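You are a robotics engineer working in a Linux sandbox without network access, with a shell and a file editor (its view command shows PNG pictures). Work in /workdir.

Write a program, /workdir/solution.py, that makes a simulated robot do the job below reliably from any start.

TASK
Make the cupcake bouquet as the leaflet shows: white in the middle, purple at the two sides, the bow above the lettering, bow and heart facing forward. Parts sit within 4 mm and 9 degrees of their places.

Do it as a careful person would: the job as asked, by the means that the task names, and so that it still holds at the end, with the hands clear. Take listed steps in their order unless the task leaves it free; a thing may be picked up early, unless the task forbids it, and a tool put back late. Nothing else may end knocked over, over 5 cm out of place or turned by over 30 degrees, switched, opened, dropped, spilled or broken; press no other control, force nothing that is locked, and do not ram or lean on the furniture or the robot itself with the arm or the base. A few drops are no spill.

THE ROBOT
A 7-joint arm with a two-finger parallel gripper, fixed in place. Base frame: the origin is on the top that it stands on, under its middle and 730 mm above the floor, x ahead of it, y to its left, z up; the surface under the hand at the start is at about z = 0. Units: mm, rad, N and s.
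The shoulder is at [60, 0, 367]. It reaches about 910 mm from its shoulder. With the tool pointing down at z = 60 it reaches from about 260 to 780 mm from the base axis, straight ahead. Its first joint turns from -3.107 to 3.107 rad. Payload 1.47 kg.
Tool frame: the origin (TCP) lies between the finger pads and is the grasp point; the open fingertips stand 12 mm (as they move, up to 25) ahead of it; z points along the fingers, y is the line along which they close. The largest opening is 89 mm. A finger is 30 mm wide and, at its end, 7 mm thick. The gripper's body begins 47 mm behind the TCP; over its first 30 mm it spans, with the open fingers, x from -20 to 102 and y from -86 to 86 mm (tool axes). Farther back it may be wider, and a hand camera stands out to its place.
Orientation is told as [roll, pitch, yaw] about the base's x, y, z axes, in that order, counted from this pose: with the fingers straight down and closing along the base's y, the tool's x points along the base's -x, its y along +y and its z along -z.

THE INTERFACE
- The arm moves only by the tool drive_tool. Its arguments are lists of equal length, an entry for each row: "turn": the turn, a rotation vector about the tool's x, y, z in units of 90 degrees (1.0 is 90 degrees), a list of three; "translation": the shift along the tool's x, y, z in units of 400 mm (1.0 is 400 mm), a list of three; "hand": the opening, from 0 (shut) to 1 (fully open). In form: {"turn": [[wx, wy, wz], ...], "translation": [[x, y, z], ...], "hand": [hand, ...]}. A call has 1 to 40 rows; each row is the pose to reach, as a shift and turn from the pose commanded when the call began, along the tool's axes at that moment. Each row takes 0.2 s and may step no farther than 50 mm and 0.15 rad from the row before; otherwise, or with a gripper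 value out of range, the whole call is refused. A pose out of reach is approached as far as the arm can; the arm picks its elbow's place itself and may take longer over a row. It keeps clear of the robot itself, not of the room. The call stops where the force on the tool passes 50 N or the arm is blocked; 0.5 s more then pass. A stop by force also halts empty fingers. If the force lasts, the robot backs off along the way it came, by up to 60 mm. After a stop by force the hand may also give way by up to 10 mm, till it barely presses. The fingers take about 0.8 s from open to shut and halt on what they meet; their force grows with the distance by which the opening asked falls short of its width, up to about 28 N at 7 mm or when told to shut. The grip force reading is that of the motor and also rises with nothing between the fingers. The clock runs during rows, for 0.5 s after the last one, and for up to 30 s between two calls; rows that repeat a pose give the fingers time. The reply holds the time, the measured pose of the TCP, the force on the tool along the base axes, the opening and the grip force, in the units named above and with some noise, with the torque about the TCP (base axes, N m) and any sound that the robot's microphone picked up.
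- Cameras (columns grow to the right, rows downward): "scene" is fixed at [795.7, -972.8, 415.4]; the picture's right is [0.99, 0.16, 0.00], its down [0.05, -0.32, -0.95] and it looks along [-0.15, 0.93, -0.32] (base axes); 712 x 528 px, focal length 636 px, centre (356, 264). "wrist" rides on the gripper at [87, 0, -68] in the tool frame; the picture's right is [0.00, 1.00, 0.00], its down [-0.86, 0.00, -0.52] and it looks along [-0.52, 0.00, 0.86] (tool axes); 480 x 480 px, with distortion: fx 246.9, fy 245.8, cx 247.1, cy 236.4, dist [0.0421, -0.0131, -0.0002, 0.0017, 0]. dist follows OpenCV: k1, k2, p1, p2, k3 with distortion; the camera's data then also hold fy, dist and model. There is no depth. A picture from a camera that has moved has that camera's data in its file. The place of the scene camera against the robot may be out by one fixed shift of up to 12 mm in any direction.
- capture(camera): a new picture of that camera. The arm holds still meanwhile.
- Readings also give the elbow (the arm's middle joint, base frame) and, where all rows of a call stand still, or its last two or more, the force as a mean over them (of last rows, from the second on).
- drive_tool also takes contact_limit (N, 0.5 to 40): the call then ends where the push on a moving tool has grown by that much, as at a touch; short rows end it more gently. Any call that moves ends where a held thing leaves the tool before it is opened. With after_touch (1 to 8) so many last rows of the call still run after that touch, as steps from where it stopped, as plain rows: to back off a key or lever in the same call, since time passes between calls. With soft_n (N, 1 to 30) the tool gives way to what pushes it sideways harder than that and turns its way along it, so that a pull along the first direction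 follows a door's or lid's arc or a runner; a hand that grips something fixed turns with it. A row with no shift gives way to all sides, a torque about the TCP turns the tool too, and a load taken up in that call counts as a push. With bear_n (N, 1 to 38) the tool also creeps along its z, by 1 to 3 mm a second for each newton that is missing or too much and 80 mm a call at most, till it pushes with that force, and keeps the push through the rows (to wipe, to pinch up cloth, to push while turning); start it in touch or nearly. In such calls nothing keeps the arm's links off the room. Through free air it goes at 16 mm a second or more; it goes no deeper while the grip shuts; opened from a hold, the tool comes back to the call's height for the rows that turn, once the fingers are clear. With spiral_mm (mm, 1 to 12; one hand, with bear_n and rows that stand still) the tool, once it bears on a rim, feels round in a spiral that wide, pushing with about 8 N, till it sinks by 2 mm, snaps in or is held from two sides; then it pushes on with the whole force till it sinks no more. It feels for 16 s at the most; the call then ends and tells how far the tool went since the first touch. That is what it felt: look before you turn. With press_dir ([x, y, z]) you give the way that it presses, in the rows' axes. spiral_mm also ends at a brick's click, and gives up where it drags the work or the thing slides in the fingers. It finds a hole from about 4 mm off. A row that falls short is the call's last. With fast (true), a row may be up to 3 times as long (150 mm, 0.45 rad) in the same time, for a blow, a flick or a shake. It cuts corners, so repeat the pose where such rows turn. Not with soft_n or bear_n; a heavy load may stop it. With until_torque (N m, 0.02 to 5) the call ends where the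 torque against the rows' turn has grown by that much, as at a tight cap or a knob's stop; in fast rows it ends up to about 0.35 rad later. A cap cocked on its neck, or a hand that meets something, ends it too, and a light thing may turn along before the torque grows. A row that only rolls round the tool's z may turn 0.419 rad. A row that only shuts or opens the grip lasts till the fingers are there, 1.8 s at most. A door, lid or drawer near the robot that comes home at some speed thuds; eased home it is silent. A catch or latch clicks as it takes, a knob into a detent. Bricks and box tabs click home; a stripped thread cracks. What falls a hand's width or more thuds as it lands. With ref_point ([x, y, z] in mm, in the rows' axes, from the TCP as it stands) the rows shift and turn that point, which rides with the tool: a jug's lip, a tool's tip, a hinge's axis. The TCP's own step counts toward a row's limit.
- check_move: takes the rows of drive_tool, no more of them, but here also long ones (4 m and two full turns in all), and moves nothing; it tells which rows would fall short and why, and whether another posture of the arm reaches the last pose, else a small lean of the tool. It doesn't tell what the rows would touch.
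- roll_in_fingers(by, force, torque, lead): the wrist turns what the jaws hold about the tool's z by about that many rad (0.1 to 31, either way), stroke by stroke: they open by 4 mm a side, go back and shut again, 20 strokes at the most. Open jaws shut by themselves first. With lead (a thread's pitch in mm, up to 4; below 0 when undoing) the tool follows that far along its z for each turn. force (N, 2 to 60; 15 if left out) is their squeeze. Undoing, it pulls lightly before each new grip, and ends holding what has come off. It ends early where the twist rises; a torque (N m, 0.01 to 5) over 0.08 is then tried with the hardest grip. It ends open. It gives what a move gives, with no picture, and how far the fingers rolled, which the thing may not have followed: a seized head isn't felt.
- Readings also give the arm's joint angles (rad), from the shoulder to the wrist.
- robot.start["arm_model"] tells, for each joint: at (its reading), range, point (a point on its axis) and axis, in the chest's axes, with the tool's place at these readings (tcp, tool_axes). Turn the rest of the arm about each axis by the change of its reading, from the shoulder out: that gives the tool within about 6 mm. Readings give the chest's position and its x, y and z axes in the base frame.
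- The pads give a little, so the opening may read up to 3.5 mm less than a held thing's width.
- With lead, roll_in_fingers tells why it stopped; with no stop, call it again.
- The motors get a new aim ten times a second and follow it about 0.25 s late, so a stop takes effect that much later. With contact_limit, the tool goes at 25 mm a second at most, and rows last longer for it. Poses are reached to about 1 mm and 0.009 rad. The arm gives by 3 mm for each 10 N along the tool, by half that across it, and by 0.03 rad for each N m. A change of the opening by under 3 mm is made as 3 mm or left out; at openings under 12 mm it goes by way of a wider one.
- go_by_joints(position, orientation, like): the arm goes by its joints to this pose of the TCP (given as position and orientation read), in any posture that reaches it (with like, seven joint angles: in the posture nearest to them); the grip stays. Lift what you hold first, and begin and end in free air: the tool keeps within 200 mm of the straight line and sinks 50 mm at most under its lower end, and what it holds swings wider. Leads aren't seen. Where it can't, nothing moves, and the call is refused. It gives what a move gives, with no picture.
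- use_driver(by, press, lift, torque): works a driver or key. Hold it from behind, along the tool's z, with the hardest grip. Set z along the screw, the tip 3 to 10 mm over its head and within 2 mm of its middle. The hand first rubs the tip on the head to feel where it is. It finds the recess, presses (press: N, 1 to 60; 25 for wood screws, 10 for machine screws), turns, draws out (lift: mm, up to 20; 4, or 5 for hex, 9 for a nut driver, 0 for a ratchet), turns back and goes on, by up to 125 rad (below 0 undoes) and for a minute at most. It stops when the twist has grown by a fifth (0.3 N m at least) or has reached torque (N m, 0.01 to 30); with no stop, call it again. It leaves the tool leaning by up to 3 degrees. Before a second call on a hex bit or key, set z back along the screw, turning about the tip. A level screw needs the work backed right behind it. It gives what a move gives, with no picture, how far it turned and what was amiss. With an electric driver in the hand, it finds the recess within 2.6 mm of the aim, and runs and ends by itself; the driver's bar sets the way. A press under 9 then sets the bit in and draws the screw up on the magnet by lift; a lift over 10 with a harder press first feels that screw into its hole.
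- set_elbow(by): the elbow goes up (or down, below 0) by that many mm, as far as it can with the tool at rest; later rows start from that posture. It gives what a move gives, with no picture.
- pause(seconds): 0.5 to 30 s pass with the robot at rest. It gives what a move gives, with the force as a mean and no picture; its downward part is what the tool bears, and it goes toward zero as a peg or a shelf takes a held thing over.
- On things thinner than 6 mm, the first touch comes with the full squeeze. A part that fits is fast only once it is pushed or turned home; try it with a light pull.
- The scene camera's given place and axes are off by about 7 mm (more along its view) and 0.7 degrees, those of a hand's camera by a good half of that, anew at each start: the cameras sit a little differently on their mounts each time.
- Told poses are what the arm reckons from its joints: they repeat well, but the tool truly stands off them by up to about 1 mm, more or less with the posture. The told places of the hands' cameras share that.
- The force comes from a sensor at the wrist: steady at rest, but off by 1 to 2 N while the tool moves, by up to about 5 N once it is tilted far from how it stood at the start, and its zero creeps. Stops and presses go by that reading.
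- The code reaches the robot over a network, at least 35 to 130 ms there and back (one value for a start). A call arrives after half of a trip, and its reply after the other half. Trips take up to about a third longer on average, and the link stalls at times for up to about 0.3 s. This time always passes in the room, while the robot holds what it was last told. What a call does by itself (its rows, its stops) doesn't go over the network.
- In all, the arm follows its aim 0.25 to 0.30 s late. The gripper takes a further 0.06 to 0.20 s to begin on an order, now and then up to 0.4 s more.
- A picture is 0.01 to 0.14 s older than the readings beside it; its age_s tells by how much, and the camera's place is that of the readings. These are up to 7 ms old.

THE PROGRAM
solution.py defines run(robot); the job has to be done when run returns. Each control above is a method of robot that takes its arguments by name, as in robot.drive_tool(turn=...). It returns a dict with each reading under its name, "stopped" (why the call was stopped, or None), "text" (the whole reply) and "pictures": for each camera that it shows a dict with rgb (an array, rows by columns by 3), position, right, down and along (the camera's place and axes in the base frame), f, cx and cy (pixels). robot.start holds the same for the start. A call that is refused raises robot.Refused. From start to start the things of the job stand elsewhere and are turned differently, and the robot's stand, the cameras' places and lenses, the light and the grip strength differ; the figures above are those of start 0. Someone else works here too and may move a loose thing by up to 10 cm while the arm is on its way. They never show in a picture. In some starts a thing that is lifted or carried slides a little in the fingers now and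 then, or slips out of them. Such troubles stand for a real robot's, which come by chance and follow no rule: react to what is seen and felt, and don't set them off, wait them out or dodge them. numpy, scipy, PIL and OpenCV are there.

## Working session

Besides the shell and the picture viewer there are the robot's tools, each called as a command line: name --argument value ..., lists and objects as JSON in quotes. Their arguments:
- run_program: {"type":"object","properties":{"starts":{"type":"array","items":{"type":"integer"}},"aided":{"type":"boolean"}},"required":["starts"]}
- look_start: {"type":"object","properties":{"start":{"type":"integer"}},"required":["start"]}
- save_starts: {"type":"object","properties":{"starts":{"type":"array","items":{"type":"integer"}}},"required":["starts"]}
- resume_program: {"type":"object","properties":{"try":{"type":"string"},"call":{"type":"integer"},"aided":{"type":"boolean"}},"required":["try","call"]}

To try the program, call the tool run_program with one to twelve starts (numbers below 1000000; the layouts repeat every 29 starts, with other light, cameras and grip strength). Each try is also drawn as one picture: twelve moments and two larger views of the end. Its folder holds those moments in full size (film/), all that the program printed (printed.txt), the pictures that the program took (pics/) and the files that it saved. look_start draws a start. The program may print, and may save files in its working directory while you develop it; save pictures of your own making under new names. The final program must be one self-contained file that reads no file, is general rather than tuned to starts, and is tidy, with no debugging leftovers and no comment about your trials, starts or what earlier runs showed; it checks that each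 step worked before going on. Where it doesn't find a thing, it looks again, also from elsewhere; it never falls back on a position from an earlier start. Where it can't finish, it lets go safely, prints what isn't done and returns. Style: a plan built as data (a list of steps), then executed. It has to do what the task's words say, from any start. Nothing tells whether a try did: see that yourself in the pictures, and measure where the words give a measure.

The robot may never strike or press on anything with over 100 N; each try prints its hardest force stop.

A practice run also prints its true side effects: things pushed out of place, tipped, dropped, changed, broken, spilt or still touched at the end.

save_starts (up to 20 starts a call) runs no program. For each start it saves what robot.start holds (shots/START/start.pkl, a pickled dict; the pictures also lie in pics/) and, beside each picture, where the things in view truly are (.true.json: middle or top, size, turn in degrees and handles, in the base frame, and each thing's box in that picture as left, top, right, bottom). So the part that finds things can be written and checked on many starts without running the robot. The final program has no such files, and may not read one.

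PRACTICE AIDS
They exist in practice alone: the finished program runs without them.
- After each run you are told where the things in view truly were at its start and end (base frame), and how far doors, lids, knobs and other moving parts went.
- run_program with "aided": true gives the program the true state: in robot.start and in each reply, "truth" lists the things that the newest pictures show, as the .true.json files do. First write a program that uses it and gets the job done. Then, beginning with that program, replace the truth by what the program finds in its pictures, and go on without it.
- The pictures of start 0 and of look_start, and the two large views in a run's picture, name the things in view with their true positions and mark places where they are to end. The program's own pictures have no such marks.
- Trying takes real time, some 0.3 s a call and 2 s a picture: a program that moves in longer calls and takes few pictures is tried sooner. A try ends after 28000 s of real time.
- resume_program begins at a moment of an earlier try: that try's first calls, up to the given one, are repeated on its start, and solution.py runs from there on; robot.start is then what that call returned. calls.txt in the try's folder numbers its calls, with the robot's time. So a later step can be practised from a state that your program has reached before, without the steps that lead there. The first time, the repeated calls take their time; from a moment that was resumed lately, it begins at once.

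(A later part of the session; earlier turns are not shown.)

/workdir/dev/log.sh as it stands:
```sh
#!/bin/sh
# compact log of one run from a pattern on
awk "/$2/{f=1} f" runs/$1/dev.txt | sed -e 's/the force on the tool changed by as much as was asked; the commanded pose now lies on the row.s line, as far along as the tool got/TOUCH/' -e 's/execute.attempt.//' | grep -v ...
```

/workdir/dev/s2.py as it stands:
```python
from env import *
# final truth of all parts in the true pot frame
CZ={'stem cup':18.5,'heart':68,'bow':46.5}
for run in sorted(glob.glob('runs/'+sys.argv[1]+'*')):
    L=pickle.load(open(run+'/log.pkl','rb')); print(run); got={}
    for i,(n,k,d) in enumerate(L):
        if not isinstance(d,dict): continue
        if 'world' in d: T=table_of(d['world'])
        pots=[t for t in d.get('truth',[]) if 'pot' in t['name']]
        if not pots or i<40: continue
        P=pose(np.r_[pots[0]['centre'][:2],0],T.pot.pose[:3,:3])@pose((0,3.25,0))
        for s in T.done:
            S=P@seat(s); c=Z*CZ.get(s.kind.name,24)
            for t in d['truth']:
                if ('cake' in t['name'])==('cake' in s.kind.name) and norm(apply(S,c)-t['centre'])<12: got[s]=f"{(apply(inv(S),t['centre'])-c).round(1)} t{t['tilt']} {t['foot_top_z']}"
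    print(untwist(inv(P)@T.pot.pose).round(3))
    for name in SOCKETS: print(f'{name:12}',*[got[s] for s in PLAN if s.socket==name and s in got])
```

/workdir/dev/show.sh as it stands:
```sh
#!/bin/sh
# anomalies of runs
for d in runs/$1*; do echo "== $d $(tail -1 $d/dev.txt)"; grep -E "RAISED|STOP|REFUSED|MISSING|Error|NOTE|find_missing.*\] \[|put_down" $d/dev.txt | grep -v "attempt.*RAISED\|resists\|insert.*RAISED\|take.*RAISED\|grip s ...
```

run_program --starts '[21,5,6,7,24,26,27,4]' --aided true

```text
start 21: the program ran to its end; ended at 761 s after 547 calls; force stops 0; side effects: none; picture: runs/037_start21/film.png
truly, at the start (base frame, mm): bouquet pot middle [373.0, -149.0, 59.0], turned -87.0 degrees; green stem cup middle [787.0, -200.0, 27.0], turned 149.0 degrees; green stem cup middle [660.0, -188.0, 20.0], turned 170.0 degrees; green stem cup middle [662.0, -289.0, 29.0], turned 176.0 degrees; green stem cup middle [598.0, -12.0, 19.0], turned 5.0 degrees; green stem cup middle [544.0, -101.0, 19.0], turned -162.0 degrees; green stem cup middle [522.0, -280.0, 29.0], turned 176.0 degrees; green stem cup middle [592.0, -285.0, 29.0], turned 176.0 degrees; white rose cupcake middle [170.0, -186.0, 28.0], turned 90.0 degrees; purple rose cupcake middle [78.0, -310.0, 26.0], turned 39.0 degrees; pink rose cupcake middle [240.0, -186.0, 28.0], turned -176.0 degrees; pink rose cupcake middle [-59.0, -242.0, 24.0], turned 111.0 degrees; purple rose cupcake middle [240.0, -260.0, 28.0], turned -82.0 degrees; pink rose cupcake middle [100.0, -186.0, 28.0], turned -35.0 degrees; pink rose cupcake middle [246.0, -362.0, 24.0], turned -157.0 degrees; pink bow pick middle [732.0, -294.0, 55.0], turned 176.0 degrees
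truly, at the end (base frame, mm): bouquet pot middle [373.0, -149.0, 59.0], turned -87.0 degrees; green stem cup middle [320.0, -185.0, 99.0], turned -58.0 degrees; green stem cup middle [376.0, -149.0, 117.0], turned 159.0 degrees; green stem cup middle [317.0, -118.0, 99.0], turned -28.0 degrees; green stem cup middle [379.0, -215.0, 99.0], turned -53.0 degrees; green stem cup middle [373.0, -83.0, 99.0], turned -169.0 degrees; green stem cup middle [432.0, -113.0, 99.0], turned 129.0 degrees; green stem cup middle [435.0, -179.0, 99.0], turned -110.0 degrees; white rose cupcake middle [377.0, -148.0, 145.0], turned 138.0 degrees; purple rose cupcake middle [380.0, -229.0, 124.0], turned 70.0 degrees; pink rose cupcake middle [443.0, -105.0, 124.0], turned -86.0 degrees; pink rose cupcake middle [309.0, -192.0, 124.0], turned 35.0 degrees; purple rose cupcake middle [372.0, -69.0, 124.0], turned -25.0 degrees; pink rose cupcake middle [305.0, -112.0, 124.0], turned 51.0 degrees; pink rose cupcake middle [447.0, -186.0, 124.0], turned -152.0 degrees; pink bow pick middle [279.0, -153.0, 112.0], turned -88.0 degrees

start 5: the program ran to its end; ended at 576 s after 429 calls; force stops 0; side effects: none; picture: runs/037_start5/film.png
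truly, at the start (base frame, mm): bouquet pot middle [355.0, -272.0, 59.0], turned -176.0 degrees; green stem cup middle [710.0, -181.0, 29.0], turned -180.0 degrees; green stem cup middle [640.0, -181.0, 29.0], turned -180.0 degrees; green stem cup middle [531.0, -426.0, 19.0], turned -64.0 degrees; green stem cup middle [570.0, -181.0, 29.0], turned -180.0 degrees; green stem cup middle [475.0, -62.0, 19.0], turned -159.0 degrees; green stem cup middle [473.0, -238.0, 20.0], turned -105.0 degrees; green stem cup middle [570.0, -255.0, 29.0], turned -180.0 degrees; white rose cupcake middle [101.0, -250.0, 28.0], turned 115.0 degrees; purple rose cupcake middle [69.0, -347.0, 28.0], turned 162.0 degrees; pink rose cupcake middle [344.0, -114.0, 24.0], turned 72.0 degrees; pink rose cupcake middle [-26.0, -309.0, 28.0], turned -104.0 degrees; purple rose cupcake middle [196.0, -288.0, 28.0], turned -57.0 degrees; pink rose cupcake middle [37.0, -280.0, 28.0], turned -10.0 degrees; pink rose cupcake middle [132.0, -317.0, 28.0], turned 37.0 degrees; pink bow pick middle [710.0, -255.0, 55.0], turned -180.0 degrees
truly, at the end (base frame, mm): bouquet pot middle [356.0, -272.0, 59.0], turned -176.0 degrees; green stem cup middle [356.0, -275.0, 117.0], turned 92.0 degrees; green stem cup middle [393.0, -331.0, 99.0], turned -171.0 degrees; green stem cup middle [326.0, -335.0, 99.0], turned -57.0 degrees; green stem cup middle [385.0, -216.0, 99.0], turned 161.0 degrees; green stem cup middle [319.0, -220.0, 99.0], turned -164.0 degrees; green stem cup middle [290.0, -279.0, 99.0], turned -127.0 degrees; green stem cup middle [422.0, -272.0, 99.0], turned 148.0 degrees; white rose cupcake middle [357.0, -276.0, 145.0], turned 168.0 degrees; purple rose cupcake middle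 [436.0, -271.0, 124.0], turned -176.0 degrees; pink rose cupcake middle [311.0, -209.0, 124.0], turned 6.0 degrees; pink rose cupcake middle [319.0, -347.0, 124.0], turned -23.0 degrees; purple rose cupcake middle [276.0, -280.0, 124.0], turned -17.0 degrees; pink rose cupcake middle [391.0, -204.0, 124.0], turned 99.0 degrees; pink rose cupcake middle [400.0, -342.0, 124.0], turned 131.0 degrees; pink bow pick middle [350.0, -179.0, 112.0], turned 3.0 degrees

start 6: the program ran to its end; ended at 575 s after 431 calls; force stops 0; side effects: none; picture: runs/037_start6/film.png
truly, at the start (base frame, mm): bouquet pot middle [463.0, -109.0, 59.0], turned -120.0 degrees; green stem cup middle [576.0, 279.0, 19.0], turned 52.0 degrees; green stem cup middle [406.0, 211.0, 19.0], turned -82.0 degrees; green stem cup middle [694.0, 162.0, 27.0], turned -31.0 degrees; green stem cup middle [604.0, 104.0, 29.0], turned -136.0 degrees; green stem cup middle [555.0, 55.0, 29.0], turned -136.0 degrees; green stem cup middle [606.0, 2.0, 29.0], turned -136.0 degrees; green stem cup middle [699.0, 16.0, 16.0], turned -149.0 degrees; white rose cupcake middle [165.0, -195.0, 28.0], turned 131.0 degrees; purple rose cupcake middle [306.0, -371.0, 24.0], turned -61.0 degrees; pink rose cupcake middle [217.0, -149.0, 28.0], turned -135.0 degrees; pink rose cupcake middle [59.0, -287.0, 28.0], turned -88.0 degrees; purple rose cupcake middle [295.0, -225.0, 28.0], turned 87.0 degrees; pink rose cupcake middle [112.0, -241.0, 28.0], turned 6.0 degrees; pink rose cupcake middle [213.0, -251.0, 28.0], turned 53.0 degrees; pink bow pick middle [756.0, 149.0, 55.0], turned -136.0 degrees
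truly, at the end (base frame, mm): bouquet pot middle [463.0, -109.0, 59.0], turned -120.0 degrees; green stem cup middle [499.0, -168.0, 99.0], turned 19.0 degrees; green stem cup middle [433.0, -53.0, 99.0], turned -118.0 degrees; green stem cup middle [400.0, -110.0, 99.0], turned 59.0 degrees; green stem cup middle [432.0, -168.0, 99.0], turned 113.0 degrees; green stem cup middle [500.0, -53.0, 99.0], turned -176.0 degrees; green stem cup middle [533.0, -111.0, 99.0], turned -175.0 degrees; green stem cup middle [466.0, -111.0, 117.0], turned -49.0 degrees; white rose cupcake middle [467.0, -112.0, 145.0], turned 172.0 degrees; purple rose cupcake middle [426.0, -179.0, 124.0], turned -37.0 degrees; pink rose cupcake middle [386.0, -109.0, 124.0], turned -176.0 degrees; pink rose cupcake middle [505.0, -180.0, 124.0], turned 52.0 degrees; purple rose cupcake middle [506.0, -41.0, 124.0], turned 114.0 degrees; pink rose cupcake middle [426.0, -41.0, 124.0], turned 118.0 degrees; pink rose cupcake middle [546.0, -110.0, 124.0], turned 39.0 degrees; pink bow pick middle [382.0, -62.0, 112.0], turned 60.0 degrees

start 7: the program ran to its end; ended at 584 s after 449 calls; force stops 0; side effects: none; picture: runs/037_start7/film.png
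truly, at the start (base frame, mm): bouquet pot middle [339.0, 144.0, 59.0], turned -121.0 degrees; green stem cup middle [608.0, 414.0, 29.0], turned -125.0 degrees; green stem cup middle [567.0, 357.0, 29.0], turned -125.0 degrees; green stem cup middle [699.0, 198.0, 19.0], turned -161.0 degrees; green stem cup middle [527.0, 300.0, 29.0], turned -125.0 degrees; green stem cup middle [486.0, 242.0, 29.0], turned -125.0 degrees; green stem cup middle [478.0, -3.0, 19.0], turned 3.0 degrees; green stem cup middle [646.0, 122.0, 19.0], turned 18.0 degrees; white rose cupcake middle [216.0, -87.0, 28.0], turned 126.0 degrees; purple rose cupcake middle [185.0, -229.0, 28.0], turned -144.0 degrees; pink rose cupcake middle [273.0, -46.0, 28.0], turned -140.0 degrees; pink rose cupcake middle [102.0, -168.0, 28.0], turned -93.0 degrees; purple rose cupcake middle [539.0, -78.0, 24.0], turned 150.0 degrees; pink rose cupcake middle [159.0, -127.0, 28.0], turned 1.0 degrees; pink rose cupcake middle [311.0, -128.0, 28.0], turned 174.0 degrees; pink bow pick middle [668.0, 371.0, 55.0], turned -125.0 degrees
truly, at the end (base frame, mm): bouquet pot middle [389.0, 73.0, 59.0], turned -120.0 degrees; green stem cup middle [325.0, 71.0, 99.0], turned 150.0 degrees; green stem cup middle [425.0, 14.0, 99.0], turned -168.0 degrees; green stem cup middle [392.0, 71.0, 117.0], turned -99.0 degrees; green stem cup middle [424.0, 129.0, 99.0], turned -89.0 degrees; green stem cup middle [358.0, 129.0, 99.0], turned -167.0 degrees; green stem cup middle [358.0, 14.0, 99.0], turned 1.0 degrees; green stem cup middle [458.0, 72.0, 99.0], turned 64.0 degrees; white rose cupcake middle [392.0, 72.0, 145.0], turned 172.0 degrees; purple rose cupcake middle [352.0, 1.0, 124.0], turned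 -133.0 degrees; pink rose cupcake middle [432.0, 2.0, 124.0], turned -33.0 degrees; pink rose cupcake middle [351.0, 140.0, 124.0], turned 36.0 degrees; purple rose cupcake middle [432.0, 141.0, 124.0], turned -137.0 degrees; pink rose cupcake middle [311.0, 71.0, 124.0], turned 46.0 degrees; pink rose cupcake middle [472.0, 72.0, 124.0], turned -100.0 degrees; pink bow pick middle [307.0, 120.0, 112.0], turned 60.0 degrees

start 24: the program ran to its end; ended at 605 s after 444 calls; force stops 0; side effects: none; picture: runs/037_start24/film.png
truly, at the start (base frame, mm): bouquet pot middle [298.0, 211.0, 59.0], turned -96.0 degrees; green stem cup middle [124.0, 502.0, 19.0], turned 87.0 degrees; green stem cup middle [102.0, 370.0, 19.0], turned -91.0 degrees; green stem cup middle [405.0, 523.0, 29.0], turned -89.0 degrees; green stem cup middle [332.0, 452.0, 29.0], turned -89.0 degrees; green stem cup middle [101.0, 275.0, 19.0], turned -91.0 degrees; green stem cup middle [407.0, 383.0, 29.0], turned -89.0 degrees; green stem cup middle [406.0, 453.0, 29.0], turned -89.0 degrees; white rose cupcake middle [234.0, -38.0, 28.0], turned 177.0 degrees; purple rose cupcake middle [404.0, -108.0, 24.0], turned 10.0 degrees; pink rose cupcake middle [237.0, 31.0, 28.0], turned -89.0 degrees; pink rose cupcake middle [272.0, -234.0, 26.0], turned 172.0 degrees; purple rose cupcake middle [361.0, 55.0, 26.0], turned 73.0 degrees; pink rose cupcake middle [230.0, -108.0, 28.0], turned 52.0 degrees; pink rose cupcake middle [439.0, -29.0, 24.0], turned 80.0 degrees; pink bow pick middle [404.0, 593.0, 55.0], turned -89.0 degrees
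truly, at the end (base frame, mm): bouquet pot middle [298.0, 211.0, 59.0], turned -96.0 degrees; green stem cup middle [355.0, 172.0, 99.0], turned 31.0 degrees; green stem cup middle [241.0, 184.0, 99.0], turned -56.0 degrees; green stem cup middle [248.0, 250.0, 99.0], turned 41.0 degrees; green stem cup middle [362.0, 238.0, 99.0], turned -36.0 degrees; green stem cup middle [301.0, 211.0, 117.0], turned -141.0 degrees; green stem cup middle [294.0, 145.0, 99.0], turned 171.0 degrees; green stem cup middle [308.0, 277.0, 99.0], turned -42.0 degrees; white rose cupcake middle [302.0, 211.0, 145.0], turned -98.0 degrees; purple rose cupcake middle [292.0, 131.0, 124.0], turned 56.0 degrees; pink rose cupcake middle [229.0, 178.0, 124.0], turned -57.0 degrees; pink rose cupcake middle [375.0, 244.0, 124.0], turned -79.0 degrees; purple rose cupcake middle [310.0, 290.0, 124.0], turned 100.0 degrees; pink rose cupcake middle [237.0, 258.0, 124.0], turned 132.0 degrees; pink rose cupcake middle [366.0, 164.0, 124.0], turned 88.0 degrees; pink bow pick middle [205.0, 220.0, 112.0], turned 84.0 degrees

start 26: the program ran to its end; ended at 623 s after 458 calls; force stops 0; side effects: none; picture: runs/037_start26/film.png
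truly, at the start (base frame, mm): bouquet pot middle [330.0, 131.0, 59.0], turned -39.0 degrees; green stem cup middle [554.0, 430.0, 19.0], turned -167.0 degrees; green stem cup middle [662.0, 304.0, 29.0], turned -152.0 degrees; green stem cup middle [696.0, 239.0, 29.0], turned -152.0 degrees; green stem cup middle [464.0, 318.0, 19.0], turned -33.0 degrees; green stem cup middle [508.0, 123.0, 19.0], turned 42.0 degrees; green stem cup middle [572.0, 173.0, 29.0], turned -152.0 degrees; green stem cup middle [634.0, 206.0, 29.0], turned -152.0 degrees; white rose cupcake middle [227.0, -123.0, 28.0], turned 137.0 degrees; purple rose cupcake middle [212.0, -269.0, 28.0], turned 172.0 degrees; pink rose cupcake middle [275.0, -72.0, 28.0], turned -129.0 degrees; pink rose cupcake middle [131.0, -225.0, 28.0], turned -82.0 degrees; purple rose cupcake middle [402.0, -27.0, 24.0], turned 89.0 degrees; pink rose cupcake middle [179.0, -174.0, 28.0], turned 12.0 degrees; pink rose cupcake middle [385.0, -137.0, 26.0], turned 169.0 degrees; pink bow pick middle [758.0, 271.0, 55.0], turned -152.0 degrees
truly, at the end (base frame, mm): bouquet pot middle [330.0, 131.0, 59.0], turned -39.0 degrees; green stem cup middle [383.0, 92.0, 99.0], turned 125.0 degrees; green stem cup middle [270.0, 110.0, 99.0], turned 168.0 degrees; green stem cup middle [331.0, 134.0, 117.0], turned -55.0 degrees; green stem cup middle [342.0, 199.0, 99.0], turned 45.0 degrees; green stem cup middle [321.0, 68.0, 99.0], turned -7.0 degrees; green stem cup middle [280.0, 176.0, 99.0], turned -116.0 degrees; green stem cup middle [394.0, 157.0, 99.0], turned -99.0 degrees; white rose cupcake middle [332.0, 135.0, 145.0], turned -130.0 degrees; purple rose cupcake middle [270.0, 184.0, 124.0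], turned -121.0 degrees; pink rose cupcake middle [406.0, 162.0, 124.0], turned 160.0 degrees; pink rose cupcake middle [257.0, 106.0, 124.0], turned 58.0 degrees; purple rose cupcake middle [394.0, 83.0, 124.0], turned 144.0 degrees; pink rose cupcake middle [319.0, 55.0, 124.0], turned 84.0 degrees; pink rose cupcake middle [345.0, 213.0, 124.0], turned -89.0 degrees; pink bow pick middle [271.0, 58.0, 112.0], turned -39.0 degrees

start 27: the program ran to its end; ended at 585 s after 438 calls; force stops 0; side effects: none; picture: runs/037_start27/film.png
truly, at the start (base frame, mm): bouquet pot middle [455.0, -124.0, 59.0], turned 148.0 degrees; green stem cup middle [169.0, -4.0, 19.0], turned -71.0 degrees; green stem cup middle [297.0, 215.0, 29.0], turned -58.0 degrees; green stem cup middle [360.0, 254.0, 29.0], turned -58.0 degrees; green stem cup middle [248.0, 44.0, 19.0], turned 40.0 degrees; green stem cup middle [333.0, 4.0, 19.0], turned -37.0 degrees; green stem cup middle [492.0, 142.0, 15.0], turned -157.0 degrees; green stem cup middle [397.0, 195.0, 29.0], turned -58.0 degrees; white rose cupcake middle [595.0, -325.0, 28.0], turned -131.0 degrees; purple rose cupcake middle [697.0, -316.0, 28.0], turned -84.0 degrees; pink rose cupcake middle [543.0, -279.0, 28.0], turned -37.0 degrees; pink rose cupcake middle [701.0, -417.0, 28.0], turned 10.0 degrees; purple rose cupcake middle [663.0, -140.0, 24.0], turned 128.0 degrees; pink rose cupcake middle [648.0, -371.0, 28.0], turned 104.0 degrees; pink rose cupcake middle [763.0, -177.0, 24.0], turned 27.0 degrees; pink bow pick middle [323.0, 314.0, 55.0], turned -58.0 degrees
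truly, at the end (base frame, mm): bouquet pot middle [455.0, -124.0, 59.0], turned 148.0 degrees; green stem cup middle [453.0, -126.0, 117.0], turned -73.0 degrees; green stem cup middle [511.0, -95.0, 99.0], turned -151.0 degrees; green stem cup middle [451.0, -193.0, 99.0], turned -77.0 degrees; green stem cup middle [455.0, -60.0, 99.0], turned 9.0 degrees; green stem cup middle [396.0, -92.0, 99.0], turned -25.0 degrees; green stem cup middle [510.0, -161.0, 99.0], turned -167.0 degrees; green stem cup middle [395.0, -158.0, 99.0], turned -88.0 degrees; white rose cupcake middle [453.0, -127.0, 145.0], turned -135.0 degrees; purple rose cupcake middle [384.0, -84.0, 124.0], turned 51.0 degrees; pink rose cupcake middle [451.0, -206.0, 124.0], turned -46.0 degrees; pink rose cupcake middle [455.0, -47.0, 124.0], turned 103.0 degrees; purple rose cupcake middle [521.0, -168.0, 124.0], turned 116.0 degrees; pink rose cupcake middle [383.0, -165.0, 124.0], turned 117.0 degrees; pink rose cupcake middle [523.0, -88.0, 124.0], turned 60.0 degrees; pink bow pick middle [503.0, -43.0, 112.0], turned 148.0 degrees

start 4: the program ran to its end; ended at 635 s after 472 calls; force stops 0; side effects: none; picture: runs/037_start4/film.png
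truly, at the start (base frame, mm): bouquet pot middle [317.0, 241.0, 59.0], turned -79.0 degrees; green stem cup middle [158.0, 710.0, 27.0], turned 109.0 degrees; green stem cup middle [109.0, 639.0, 20.0], turned -135.0 degrees; green stem cup middle [196.0, 551.0, 29.0], turned -105.0 degrees; green stem cup middle [91.0, 546.0, 27.0], turned -34.0 degrees; green stem cup middle [160.0, 274.0, 19.0], turned 88.0 degrees; green stem cup middle [349.0, 466.0, 19.0], turned -129.0 degrees; white rose cupcake middle [190.0, -7.0, 28.0], turned -177.0 degrees; purple rose cupcake middle [267.0, -73.0, 28.0], turned -130.0 degrees; pink rose cupcake middle [251.0, -165.0, 28.0], turned -91.0 degrees; purple rose cupcake middle [261.0, 66.0, 28.0], turned 11.0 degrees; pink rose cupcake middle [193.0, -77.0, 28.0], turned 58.0 degrees; pink rose cupcake middle [264.0, -4.0, 28.0], turned 105.0 degrees; pink bow pick middle [214.0, 619.0, 55.0], turned -105.0 degrees; red heart pick middle [234.0, 691.0, 76.0], turned -105.0 degrees; leaflet middle [534.0, -119.0, 133.0], turned -74.0 degrees
truly, at the end (base frame, mm): bouquet pot middle [317.0, 241.0, 59.0], turned -79.0 degrees; green stem cup middle [308.0, 306.0, 99.0], turned 95.0 degrees; green stem cup middle [270.0, 198.0, 99.0], turned -110.0 degrees; green stem cup middle [371.0, 284.0, 99.0], turned -50.0 degrees; green stem cup middle [321.0, 241.0, 117.0], turned -101.0 degrees; green stem cup middle [258.0, 263.0, 99.0], turned 78.0 degrees; green stem cup middle [333.0, 176.0, 99.0], turned 139.0 degrees; green stem cup middle [383.0, 219.0, 99.0], turned -133.0 degrees; white rose cupcake middle [321.0, 241.0, 145.0], turned -124.0 degrees; purple rose cupcake middle [306.0, 320.0, 124.0], turned -35.0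 degrees; pink rose cupcake middle [397.0, 215.0, 124.0], turned 116.0 degrees; pink rose cupcake middle [382.0, 293.0, 124.0], turned 56.0 degrees; purple rose cupcake middle [336.0, 162.0, 124.0], turned -55.0 degrees; pink rose cupcake middle [259.0, 190.0, 124.0], turned 145.0 degrees; pink rose cupcake middle [245.0, 267.0, 124.0], turned 169.0 degrees; pink bow pick middle [225.0, 224.0, 112.0], turned 101.0 degrees
```

```bash
cd /workdir; dev/show.sh 037 200 25; for d in runs/037*; do grep "seat heart\|seat bow" $d/dev.txt | tail -2; done; python3 dev/s2.py 037 | cut -c1-220 | head -60
```

```text
== runs/037_start21 real 1005 cpu 80 calls 548 pics 163
   lift NOTE [ 0. 45. 42.]
c324 p99 put_down [] -> None (0.1s)
335 STOP fetch/take/withdraw/slide stopped in row 5: the held thing left the tool; the commanded pose is now the measured one None [0.6, -1.0, -0.5]
c336 p102 measure_held [] RAISED Lost('the pink cupcake is not where it was')
c361 p109 put_down [] -> None (0.1s)
c399 p121 sight [<pink cupcake [ 440.2 -262.1   22.8] t74.4> [V V V V V]] RAISED Lost('the pink cupcake is not where it was')
   lift NOTE [20.  0. 42.]
435 STOP fetch/put_down/let_down/slide stopped in row 35: the held thing left the tool; the commanded pose is now the measured one None [0.1, -0.4, 0.6]
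c437 p131 put_down [] -> None (0.4s)
== runs/037_start24 real 889 cpu 66 calls 445 pics 138
75 STOP insert/lower_into/slide stopped in row 14: TOUCH None [0.1, 0.2, 0.4]
c338 p106 put_down [] -> None (0.1s)
== runs/037_start26 real 857 cpu 63 calls 459 pics 140
c198 p66 sight [<purple cupcake [ 212.2 -267.5   32. ] t0.0> [V V]] RAISED Lost('the purple cupcake is not where it was')
c320 p101 put_down [] -> None (0.1s)
335 REFUSED insert/hover_over/go_to_work/go/travel/<genexpr>/swing it found no way there; nothing moved [413. 162. 235.] [ 0.92 -0.14 -0.15  2.61  2.02 -0.31 -1.95]
== runs/037_start27 real 853 cpu 58 calls 439 pics 138
   lift NOTE [20.  0. 24.]
   seat bow front 1 score 0.33 tilt 2.7 2.7 [ 0.39 -0.62  0.84] NOTE
== runs/037_start4 real 857 cpu 58 calls 473 pics 143
   held 0.27 48.6 16.6 [ 0.05 -0.02  0.05] [ 0.03 -0.03 -0.03] NOTE
   lift NOTE [17.32 10.   42.  ]
c346 p106 put_down [] -> None (0.1s)
c392 p118 put_down [] -> None (0.1s)
== runs/037_start5 real 829 cpu 78 calls 430 pics 134
   held 0.28 47.3 24.8 [-0.33 -0.09 -0.33] [ 0.01  0.19 -0.03] NOTE
308 STOP fetch/take/withdraw/slide stopped in row 1: the held thing left the tool; the commanded pose is now the measured one None [0.7, -0.1, -0.1]
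== runs/037_start6 real 826 cpu 52 calls 432 pics 134
== runs/037_start7 real 854 cpu 60 calls 450 pics 137
   lift NOTE [20.  0. 24.]
   lift NOTE [20.  0. 42.]
c345 p105 put_down [] -> None (0.4s)
   seat heart back 3 score 0.72 tilt 0.3 0.4 [-0.2  -0.05 -0.17] 
   seat bow front 3 score 0.67 tilt 0.6 0.6 [-0.26 -0.73 -0.02] 
   seat heart back 3 score 0.75 tilt 2.3 2.3 [-4.69  0.12  0.37] 
   seat bow front 3 score 0.65 tilt 1.5 1.6 [ 0.78 -1.52  0.4 ] 
   seat heart back 3 score 0.72 tilt 1.3 1.3 [ 0.71 -0.03  0.48] 
   seat bow front 3 score 0.68 tilt 0.7 0.7 [ 0.72 -0.59  0.07] 
   seat heart back 3 score 0.60 tilt 0.5 0.5 [-0.33  0.18  0.22] 
   seat bow front 3 score 0.64 tilt 0.1 0.1 [ 0.15 -0.65  0.54] 
   seat heart back 3 score 0.71 tilt 0.6 0.8 [-0.01 -0.13 -0.05] 
   seat bow front 3 score 0.69 tilt 0.9 0.9 [-0.27 -1.03  0.36] 
   seat heart back 3 score 0.71 tilt 1.3 1.4 [ 0.08 -2.91 -0.2 ] 
   seat bow front 3 score 0.69 tilt 1.0 1.0 [-0.2  -0.81  0.28] 
   seat heart back 3 score 0.69 tilt 0.2 0.3 [ 0.22 -0.34  0.79] 
   seat bow front 3 score 0.69 tilt 1.2 1.2 [ 0.06 -0.3   0.18] 
   seat heart back 3 score 0.65 tilt 0.3 0.4 [-0.46  0.02  0.12] 
   seat bow front 3 score 0.59 tilt 1.1 1.2 [-0.29 -1.25  0.08] 
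runs/037_start21
[-0.3   0.27  1.   -0.    0.    0.  ]
right        [-0.2 -0.6  0.6] t26 [68.0, 131.0] [ 0.2 -3.3  0.7] t26 [89.0, 160.0]
back right   [ 0.1 -0.4  0.6] t26 [71.0, 128.0] [-0.6 -3.   0.6] t26 [87.0, 161.0]
back left    [-0.  -0.4  0.7] t26 [71.0, 128.0] [ 0.7 -2.6  0.6] t26 [88.0, 161.0]
left         [0.2 0.1 0.6] t25 [70.0, 128.0] [ 0.6 -2.5  0.7] t26 [88.0, 161.0]
front left   [ 0.1 -0.7  1. ] t26 [72.0, 127.0] [ 0.3 -2.8  0.8] t26 [90.0, 159.0]
front right  [ 0.4 -1.   0.9] t26 [72.0, 127.0] [ 0.4 -2.8  0.6] t26 [91.0, 157.0]
middle       [-0.2 -0.4  1. ] t0 [98.0, 135.0] [0.9 0.5 0.5] t0 [121.0, 169.0]
back        
front        [ 0.  -1.7  0.8] t38 [71.0, 153.0]
runs/037_start24
[-0.7   0.99 -0.19  0.    0.   -0.  ]
right        [-0.2 -0.3  0.6] t26 [72.0, 127.0] [-0.7 -3.   0.7] t26 [88.0, 160.0]
back right   [ 0.4 -0.5  0.7] t26 [68.0, 131.0] [ 0.4 -2.8  0.5] t26 [88.0, 161.0]
back left    [ 0.2 -0.8  0.8] t26 [68.0, 131.0] [ 0.4 -3.7  1. ] t26 [89.0, 159.0]
left         [ 0.2 -0.8  0.9] t25 [67.0, 131.0] [-0.5 -2.6  0.6] t26 [89.0, 159.0]
front left   [-0.5 -0.3  0.7] t25 [70.0, 129.0] [-0.5 -2.5  0.6] t25 [90.0, 159.0]
front right  [-0.  -0.   0.6] t25 [70.0, 128.0] [ 0.6 -2.1  0.3] t25 [91.0, 158.0]
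middle       [-0.2  0.3  1. ] t0 [98.0, 135.0] [0.8 0.4 0.5] t0 [121.0, 169.0]
back        
front        [ 0.9 -1.1  0.4] t38 [71.0, 154.0]
runs/037_start26
[-1.17 -0.6   0.66 -0.   -0.    0.  ]
right        [-0.4 -0.2  0.4] t25 [69.0, 129.0] [-0.5 -3.1  0.6] t25 [91.0, 157.0]
back right   [-0.6 -0.4  0.7] t26 [68.0, 131.0] [-0.3 -2.1  0.3] t26 [88.0, 161.0]
back left    [ 0.3 -0.1  0.7] t26 [68.0, 131.0] [-0.5 -2.9  0.9] t26 [90.0, 159.0]
left         [-0.1 -1.   1.1] t25 [70.0, 129.0] [ 0.  -2.5  0.7] t25 [91.0, 158.0]
front left   [-0.  -0.5  0.7] t26 [68.0, 131.0] [-0.9 -2.8  0.6] t26 [88.0, 161.0]
front right  [-0.6 -0.9  0.7] t26 [72.0, 127.0] [-0.5 -2.8  0.4] t26 [92.0, 157.0]
middle       [-0.5  0.9  1. ] t0 [98.0, 135.0] [0.9 0.6 0.5] t0 [121.0, 169.0]
back        
front        [ 0.3 -1.8  0.6] t38 [71.0, 154.0]
runs/037_start27
[ 1.29  0.28  0.44 -0.    0.   -0.  ]
right        [ 0.2 -1.1  1. ] t26 [71.0, 128.0] [-0.3 -4.1  1.2] t26 [90.0, 158.0]
back right   [-0.4 -0.3  0.7] t26 [68.0, 131.0] [-0.  -2.8  0.6] t26 [91.0, 157.0]
back left    [-0.6 -0.4  0.7] t25 [70.0, 129.0] [-0.3 -2.1  0.3] t25 [88.0, 161.0]
left         [ 0.4 -0.4  0.7] t25 [67.0, 131.0] [ 0.2 -2.2  0.3] t25 [88.0, 161.0]
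front left   [ 0.3 -0.1  0.5] t26 [72.0, 127.0] [ 0.7 -2.6  0.5] t26 [88.0, 161.0]
front right  [-0.  -0.9  0.9] t25 [70.0, 129.0] [ 0.3 -2.6  0.5] t25 [90.0, 159.0]
middle       [-0.5 -0.6  1. ] t0 [98.0, 135.0] [ 0.3 -0.1  0.5] t0 [121.0, 169.0]
back        
front        [ 1.3 -1.8  0.8] t38 [71.0, 153.0]
runs/037_start4
[ 0.97  0.4  -0.29 -0.    0.   -0.  ]
right        [ 0.7 -0.9  0.9] t26 [67.0, 131.0] [ 1.2 -3.8  1.1] t26 [89.0, 160.0]
back right   [-0.2 -0.9  0.9] t26 [68.0, 131.0] [ 0.7 -4.   1.1] t26 [87.0, 161.0]
back left    [-0.7 -0.4  0.7] t26 [72.0, 127.0] [-1.  -3.2  0.8] t26 [89.0, 159.0]
left         [0.3 0.2 0.4] t26 [71.0, 128.0] [-0.3 -2.5  0.5] t26 [87.0, 161.0]
front left   [0.6 0.1 0.5] t26 [71.0, 128.0] [ 1.2 -2.2  0.4] t26 [91.0, 158.0]
front right  [ 0.6 -0.6  0.8] t26 [68.0, 131.0] [-0.4 -2.8  0.7] t26 [89.0, 160.0]
middle       [ 0.7 -0.7  1. ] t0 [98.0, 135.0] [ 0.8 -0.7  0.5] t0 [121.0, 169.0]
back         [ 0.3 -0.2  1.1] t0 [76.0, 212.0]
front        [ 0.  -1.2  0.5] t38 [71.0, 153.0]
runs/037_start5
[ 0.02  0.28 -0.06 -0.    0.   -0.  ]
right        [-0.1 -0.4  0.7] t25 [67.0, 131.0] [ 0.1 -3.1  0.8] t25 [89.0, 159.0]
back right   [-0.2 -1.2  1. ] t26 [68.0, 131.0] [-1.1 -3.7  0.9] t26 [91.0, 158.0]
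back left    [-0.  -1.1  0.9] t26 [68.0, 131.0] [-0.3 -2.8  0.5] t26 [91.0, 158.0]
```

View /workdir/runs/037_start4/film.png

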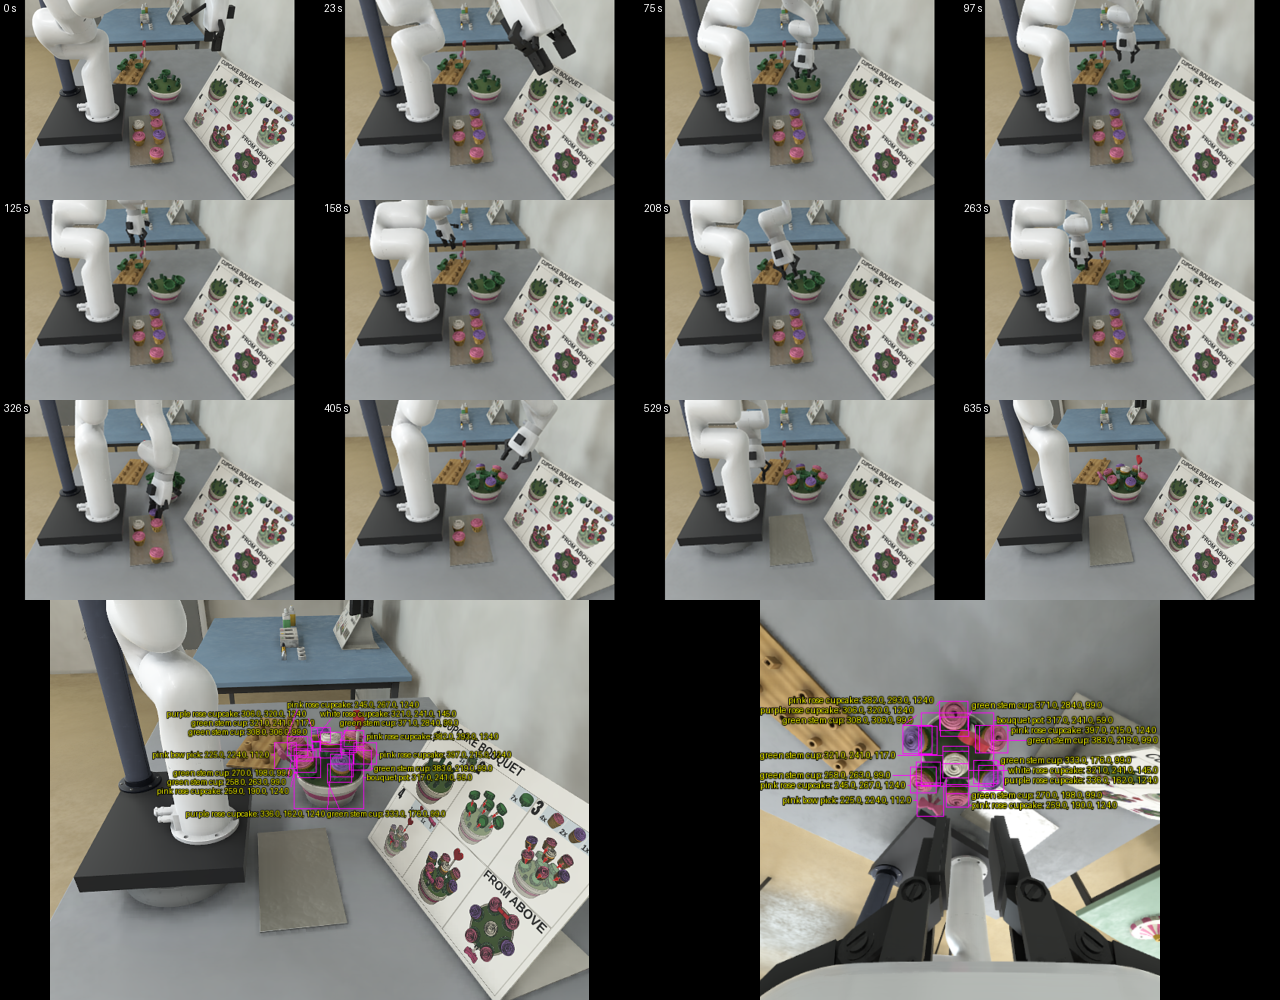

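```bash
cd /workdir && dev/log.sh 037_start21 "c30[0-9] " 75 190; cat dev/tr.py
```

```text
   pot 0.45 [ 0.02  0.22  0.06  0.01 -0.01 -0.03]
   held 0.70 44.1 2.0 [0.06 0.5  0.06] [ 0.04 -0.52  0.01] 
c305 p94 insert [pink cupcake@back right] -> True (0.3s)
   seat pink cupcake back right 1 score 0.60 tilt 5.6 5.6 [ 0.28 -0.96  0.92] 
c306 p95 check_seat [pink cupcake@back right [V]] -> None (0.0s)
   grip cost 2.4 w 48 open 64 lean 15 [-1.98  0.16 -0.13  2.59  0.18  0.73  0.1 ]
c309 p96 sight [<pink cupcake [ -57.2 -241.8   27.8] t0.1> [V]] -> 0.65 (0.1s)
c312 p97 sight [<pink cupcake [ -57.5 -241.6   27.5] t0.1> [V V]] -> 0.66 (0.2s)
   held 0.69 44.1 2.2 [0.95 0.2  1.04] [ 0.05 -4.96 -0.04] 
   held 0.73 44.1 1.5 [0.03 0.14 0.04] [ 0.09 -0.46 -0.01] 
c324 p99 put_down [] -> None (0.1s)
   grip cost 10.8 w 48 open 64 lean 30 [-0.75  0.92  0.01  1.3   0.02  1.44  0.03]
c327 p100 sight [<pink cupcake [ 420.1 -320.7   27.3] t0.0> [V]] -> 0.73 (0.1s)
c330 p101 sight [<pink cupcake [ 420.1 -321.    27.5] t0.0> [V V]] -> 0.70 (0.2s)
335 STOP fetch/take/withdraw/slide stopped in row 5: the held thing left the tool; the commanded pose is now the measured one None [0.6, -1.0, -0.5]
   held 0.00 43.5 0.1 [ 0.  0. -0.] [0. 0. 0.] 
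c336 p102 measure_held [] RAISED Lost('the pink cupcake is not where it was')
c336 p102 take [<pink cupcake [ 420.1 -321.    27.5] t0.0> [[[48 0 29 [12 8] [52 43.30]] A [ 9.99 14.26 16.73 11.61 11.29]]]] RAISED Lost('the pink cupcake is not where it was')
c336 p102 attempt [pink cupcake@front left] RAISED Lost('the pink cupcake is not where it was')
c342 p105 find_missing [pink cupcake [ 420.47 -320.11   77.65]] -> None (1.8s)
   grip cost 5.3 w 48 open 64 lean 30 [-1.41  0.03 -0.35  2.81  0.46  0.78  0.17]
c345 p106 sight [<pink cupcake [ 102.  -184.2   31.1] t0.1> [V]] -> 0.72 (0.1s)
c348 p107 sight [<pink cupcake [ 102.5 -184.3   29.8] t0.0> [V V]] -> 0.60 (0.8s)
   held 0.73 44.5 1.9 [-0.35  0.18 -0.38] [ 0.08 -2.51 -0.06] 
   held 0.75 44.1 2.1 [-0.08  0.23 -0.09] [ 0.07 -1.45 -0.04] 
c361 p109 put_down [] -> None (0.1s)
   grip cost 10.8 w 48 open 64 lean 30 [-0.19  0.81  0.04  1.52  0.02  1.34  0.1 ]
c364 p110 sight [<pink cupcake [509.  -54.2  27.8] t0.1> [V]] -> 0.76 (0.1s)
c367 p111 sight [<pink cupcake [509.  -53.8  26.9] t0.1> [V V]] -> 0.65 (0.2s)
   held 0.71 44.1 2.1 [-0.27  0.16 -0.27] [ 0.09 -2.56 -0.07] 
   held 0.64 44.1 1.3 [ 0.   -0.16  0.01] [ 0.05 -2.06 -0.04] 
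   pot 0.56 [ 0.  0.  0. -0.  0.  0.]
   held 0.56 44.1 1.8 [0.17 0.01 0.18] [ 0.04 -0.82 -0.03] 
   pot 0.62 [-0.32  0.13 -0.12  0.   -0.    0.04]
   held 0.48 44.1 2.0 [0.33 0.01 0.34] [ 0.02  0.1  -0.01] 
c383 p115 insert [pink cupcake@front left] -> True (1.1s)
   seat pink cupcake front left 1 score 0.77 tilt 2.1 2.6 [ 0.23 -2.93 -1.34] 
c384 p116 check_seat [pink cupcake@front left [V]] -> None (0.0s)
c392 p119 sight [<pink cupcake [ 440.2 -262.1   22.7] t74.1> [V V V]] -> 0.56 (1.9s)
   grip cost 14.0 w 48 open 64 lean 90 [-0.71  0.67  0.02  1.76  0.17  1.08  1.09]
c396 p120 sight [<pink cupcake [ 440.2 -262.1   22.8] t74.4> [V V V V]] -> 0.49 (2.4s)
c399 p121 sight [<pink cupcake [ 440.2 -262.1   22.8] t74.4> [V V V V V]] RAISED Lost('the pink cupcake is not where it was')
c401 p121 take [<pink cupcake [ 440.2 -262.1   22.8] t74.4> [[[48 0 29 [12 8] [52 43.30]] A A]]] RAISED Lost('the pink cupcake is not where it was')
c401 p121 attempt [pink cupcake@front right] RAISED Lost('the pink cupcake is not where it was')
c407 p124 find_missing [pink cupcake [ 440.19 -262.09   22.76]] -> None (2.1s)
c414 p127 sight [<pink cupcake [ 440.3 -262.    22.6] t74.7> [V V V]] -> 0.56 (1.9s)
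   grip cost 16.0 w 48 open 64 lean -75 [-0.51  0.76 -0.03  1.6  -0.08  1.23 -1.82]
c418 p128 sight [<pink cupcake [ 440.2 -261.9   22.6] t75.0> [V V V V]] -> 0.58 (2.4s)
c421 p129 sight [<pink cupcake [ 440.2 -262.    22.1] t75.6> [V V V V V]] -> 0.58 (2.4s)
   lift NOTE [20.  0. 42.]
   held 0.56 44.5 1.4 [0.3  0.34 0.33] [-0.   13.26  0.09] 
   held 0.47 44.5 1.5 [-0.09  0.13 -0.09] [-0.01 -0.37  0.  ] 
435 STOP fetch/put_down/let_down/slide stopped in row 35: the held thing left the tool; the commanded pose is now the measured one None [0.1, -0.4, 0.6]
c437 p131 put_down [] -> None (0.4s)
   grip cost 4.9 w 48 open 64 lean -0 [-0.7   0.41 -0.03  2.18  0.03  0.55 -0.23]
c442 p132 sight [<pink cupcake [ 418.8 -322.6   29.7] t7.5> [V]] -> 0.61 (0.1s)
c445 p133 sight [<pink cupcake [ 419.6 -323.2   28.8] t0.1> [V V]] -> 0.60 (0.6s)
   held 0.63 44.1 2.0 [0.39 0.38 0.41] [ 0.04 -0.65  0.01] 
   held 0.61 44.1 2.1 [0.51 0.47 0.54] [0.06 0.18 0.02] 
   pot 0.51 [ 0.59 -0.01 -0.07  0.   -0.   -0.02]
   held 0.48 44.1 1.7 [0.52 0.38 0.55] [0.06 0.32 0.02] 
   pot 0.42 [ 0.52 -0.01 -0.13  0.02 -0.01  0.06]
   held 0.79 44.1 1.9 [0.49 0.3  0.51] [0.05 1.3  0.02] 
c462 p137 insert [pink cupcake@front right] -> True (0.7s)
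   seat pink cupcake front right 1 score 0.63 tilt 2.5 2.5 [ 0.03 -1.17  1.45] 
c463 p138 check_seat [pink cupcake@front right [V]] -> None (0.0s)
   grip cost 6.6 w 48 open 64 lean 15 [-0.86 -0.04 -0.28  2.81  0.12  0.67  0.1 ]
c467 p139 sight [<white cupcake [ 170.2 -185.8   32.3] t0.1> [V]] -> 0.72 (0.1s)
c470 p140 sight [<white cupcake [ 170.1 -182.7   28.4] t0.1> [V V]] -> 0.67 (0.2s)
   held 0.60 44.1 1.4 [0.24 0.21 0.25] [ 0.07 -1.28 -0.03] 
   held 0.68 44.1 1.6 [0.16 0.19 0.17] [ 0.07 -1.62 -0.02] 
   pot 0.5 [-0.6   0.17 -0.02 -0.01  0.   -0.07]
   held 0.47 44.1 1.4 [-0.13 -0.03 -0.14] [ 0.02 -1.87 -0.02] 
   pot 0.44 [-0.34  0.12 -0.16 -0.01 -0.    0.06]
   held 0.41 44.1 1.7 [0.02 0.06 0.02] [ 0.05 -1.44 -0.01] 
from env import *
# truth of things near a place over a range of calls:  tr.py RUN name x y radius first last
L=pickle.load(open('runs/'+sys.argv[1]+'/log.pkl','rb')); name=sys.argv[2]; c=np.array(sys.argv[3:5],float); R=float(sys.argv[5]); last=None
for i in range(int(sys.argv[6]),min(len(L),int(sys.argv[7])+1)):
    n,k,d=L[i]
    if not isinstance(d,dict): print(i,n,d[:80]); continue
    ts=[(np.round(t['centre']).astype(int).tolist(),round(t.get('tilt',0))) for t in d.get('truth',[]) if name in t['name'] and norm(np.array(t['centre'][:2])-c)<R]
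    print(i,n[:7],d.get('tag','')[-32:],round(d.get('time_s',0),1),np.round(d['position']).astype(int) if 'position' in d else '',d.get('opening',''),d.get('grip_force',''),ts if ts!=last else '"'); last=ts
```

```bash
cd /workdir && dev/log.sh 037_start26 "c19[0-9] " 14 190; dev/log.sh 037_start5 "c30[0-9] " 12 190; python3 dev/h7.py "[('037_start26',198),('037_start21',331),('037_start21',336),('037_start21',399)]" 240 1; cat dev/h7.py
```

```text
c191 p63 insert [stem cup@middle] -> True (0.3s)
   seat stem cup middle 1 score 0.91 tilt 1.4 1.4 [0.21 1.02 0.98] 
c192 p64 check_seat [stem cup@middle [V]] -> None (0.0s)
   grip cost 5.5 w 48 open 64 lean 15 [-1.21  0.16  0.08  2.52  0.12  0.71  0.17]
c195 p65 sight [<purple cupcake [ 212.2 -267.5   32. ] t0.0> [V]] -> 0.63 (0.1s)
c198 p66 sight [<purple cupcake [ 212.2 -267.5   32. ] t0.0> [V V]] RAISED Lost('the purple cupcake is not where it was')
c200 p66 take [<purple cupcake [ 212.2 -267.5   32. ] t0.0> [[[48 0 29 [12 8] [52 43.30]] A A]]] RAISED Lost('the purple cupcake is not where it was')
c200 p66 attempt [purple cupcake@left] RAISED Lost('the purple cupcake is not where it was')
c206 p69 find_missing [purple cupcake [ 212.15 -267.53   31.97]] -> None (0.9s)
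   grip cost 5.5 w 48 open 64 lean 15 [-1.05  0.2   0.07  2.48 -0.08  0.83 -0.1 ]
c209 p70 sight [<purple cupcake [ 207.  -237.4   31.4] t0.0> [V]] -> 0.70 (0.1s)
c212 p71 sight [<purple cupcake [ 206.4 -236.9   30.8] t0.1> [V V]] -> 0.70 (0.1s)
   held 0.54 44.4 1.3 [0.3  0.18 0.31] [ 0.04 -3.11 -0.03] 
   held 0.72 44.4 1.8 [-0.04  0.4  -0.04] [-0.   -1.08 -0.  ] 
c301 p97 sight [<pink cupcake [  37.6 -279.6   31.7] t0.3> [V V]] -> 0.73 (0.1s)
308 STOP fetch/take/withdraw/slide stopped in row 1: the held thing left the tool; the commanded pose is now the measured one None [0.7, -0.1, -0.1]
   held 0.39 44.9 1.7 [0.21 0.13 0.22] [ 0.01 -0.13 -0.  ] 
   held 0.45 44.9 1.8 [0.06 0.08 0.06] [-0.01 -0.46  0.01] 
   pot 0.45 [ 0.12 -0.15 -0.1  -0.01  0.01  0.  ]
   held 0.36 44.9 1.8 [0.17 0.05 0.18] [ 0.   -0.23  0.  ] 
   pot 0.41 [-0.4  -0.14 -0.05  0.    0.   -0.01]
   held 0.57 44.9 1.5 [0.39 0.06 0.4 ] [ 0.    1.02 -0.  ] 
c320 p101 insert [pink cupcake@front left] -> True (1.3s)
   seat pink cupcake front left 1 score 0.78 tilt 0.2 0.3 [ 0.46  1.09 -0.01] 
c321 p102 check_seat [pink cupcake@front left [V]] -> None (0.0s)
   grip cost 7.3 w 48 open 64 lean 15 [-0.36  0.08  0.1   2.68 -0.4   0.54 -0.7 ]
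from env import *
# overlays from several runs: h7.py "[('run',call),...]" half k
ims=[]; names=[]; C={}
for run,i in eval(sys.argv[1]):
    G=C.setdefault(run,None) or job_views('runs/'+run); C[run]=G
    v=G(i); T=table_of(v.world); th=[t for t in T.things() if t is not STAND and t.kind is not LEAFLET and unit(t.middle-v.eye)@v.camera[:3,2]>.6]
    if v.world['held']: th.append(Thing(KINDS[v.world['held'][0]],v.tool@v.world['held'][1]))
    ims.append(draw(v,th,c=apply(v.tool,(0,0,40)),half=int(sys.argv[2]),k=float(sys.argv[3]),edges=False,gain=1.1)); names.append(f'{run} {i}')
sheet(ims,3,'v/s.png',1,names)Traceback (most recent call last):
  File "/workdir/dev/h7.py", line 6, in <module>
    v=G(i); T=table_of(v.world); th=[t for t in T.things() if t is not STAND and t.kind is not LEAFLET and unit(t.middle-v.eye)@v.camera[:3,2]>.6]
  File "/workdir/dev/env.py", line 60, in get
    d,op=V[i]; v=View(d['pictures']['wrist'],lens,op); v.tag=d.get('tag',''); v.truth=d.get('truth',[]); v.pic=d['pictures']['wrist']; v.op=op; v.world=d.get('world'); return v
         ~^^^
KeyError: 331
```

```bash
cd /workdir && python3 dev/tr.py 037_start21 pink 420 -321 90 326 340;  python3 dev/tr.py 037_start26 purple 212 -267 90 193 202; python3 dev/tr.py 037_start5 pink 37 -280 30 300 311; python3 dev/h7.py "[('037_start26',195),('037_start26',198),('037_start21',330),('037_start21',336),('037_start21',399),('037_start21',421)]" 240 1
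```

```text
326 go_by_j o_work/go/travel/<genexpr>/swing 436.7 [ 451 -354  103] 64.4 0.1 [([421, -323, 24], 0)]
327 capture cute/attempt/fetch/take/approach 0    "
328 drive_t ttempt/fetch/take/close_on/slide 437.8 [ 441 -342   80] 64.4 0.1 "
329 drive_t ttempt/fetch/take/close_on/slide 440.2 [ 426 -327   42] 64.4 0.1 "
330 capture cute/attempt/fetch/take/close_on 0    "
331 drive_t attempt/fetch/take/close_on/grip 441.6 [ 426 -326   41] 51.1 0.1 "
332 drive_t attempt/fetch/take/close_on/grip 442.6 [ 426 -326   42] 45.2 2.6 [([421, -322, 24], 0)]
333 pause /take/close_on/await_steady_grip 443.8 [ 426 -326   42] 44.8 1.7 "
334 pause /take/close_on/await_steady_grip 444.9 [ 426 -326   42] 44.8 1.9 "
335 drive_t ttempt/fetch/take/withdraw/slide 446.9 [ 426 -326   92] 43.5 0.1 [([438, -267, 22], 83)]
336 capture /attempt/fetch/take/measure_held 0    [([438, -266, 22], 77)]
337 go_by_j ews_of/go/travel/<genexpr>/swing 448.8 [ 454 -376  313] 43.1 0.0 [([438, -267, 22], 77)]
338 capture te/recover/find_missing/views_of 0    "
339 go_by_j ews_of/go/travel/<genexpr>/swing 450.7 [ 412 -254  313] 43.1 0.0 "
340 capture te/recover/find_missing/views_of 0    "
193 drive_t attempt/fetch/take/approach/grip 271.6 [334 131 214] 64.0 0.0 [([212, -269, 28], 0)]
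194 go_by_j o_work/go/travel/<genexpr>/swing 275.3 [ 214 -292  116] 64.0 0.1 "
195 capture cute/attempt/fetch/take/approach 0    "
196 drive_t ttempt/fetch/take/close_on/slide 276.6 [ 214 -283   91] 64.0 0.0 [([208, -240, 28], 0)]
197 drive_t ttempt/fetch/take/close_on/slide 279.0 [ 213 -272   48] 64.0 0.0 "
198 capture cute/attempt/fetch/take/close_on 0    "
199 drive_t execute/attempt/fetch/take/grip 280.7 [ 213 -271   48] 64.0 0.1 "
200 drive_t ttempt/fetch/take/withdraw/slide 282.5 [ 216 -289  116] 64.0 0.0 "
201 go_by_j ews_of/go/travel/<genexpr>/swing 284.1 [ 241 -317  314] 64.0 0.1 "
202 capture te/recover/find_missing/views_of 0    "
300 drive_t ttempt/fetch/take/close_on/slide 411.8 [  35 -282   47] 63.9 0.1 [([38, -280, 28], 0)]
301 capture cute/attempt/fetch/take/close_on 0    "
302 drive_t attempt/fetch/take/close_on/grip 413.2 [  35 -282   47] 52.0 0.0 "
303 drive_t attempt/fetch/take/close_on/grip 414.4 [  34 -282   48] 41.7 19.0 [([37, -280, 28], 0)]
304 pause /take/close_on/await_steady_grip 415.5 [  34 -282   48] 40.5 16.2 [([37, -279, 28], 0)]
305 pause /take/close_on/await_steady_grip 416.7 [  34 -282   48] 44.9 1.4 "
306 pause /take/close_on/await_steady_grip 417.9 [  34 -282   48] 44.9 1.0 "
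307 pause /take/close_on/await_steady_grip 419.0 [  34 -282   48] 44.9 1.1 "
308 drive_t ttempt/fetch/take/withdraw/slide 419.7 [  34 -283   56] 44.9 1.9 [([37, -280, 36], 0)]
309 drive_t ttempt/fetch/take/withdraw/slide 421.1 [  35 -281   98] 44.9 1.7 [([38, -279, 78], 0)]
310 capture /attempt/fetch/take/measure_held 0    "
311 go_by_j o_work/go/travel/<genexpr>/swing 423.8 [ 454 -283  485] 44.9 1.9 []
```

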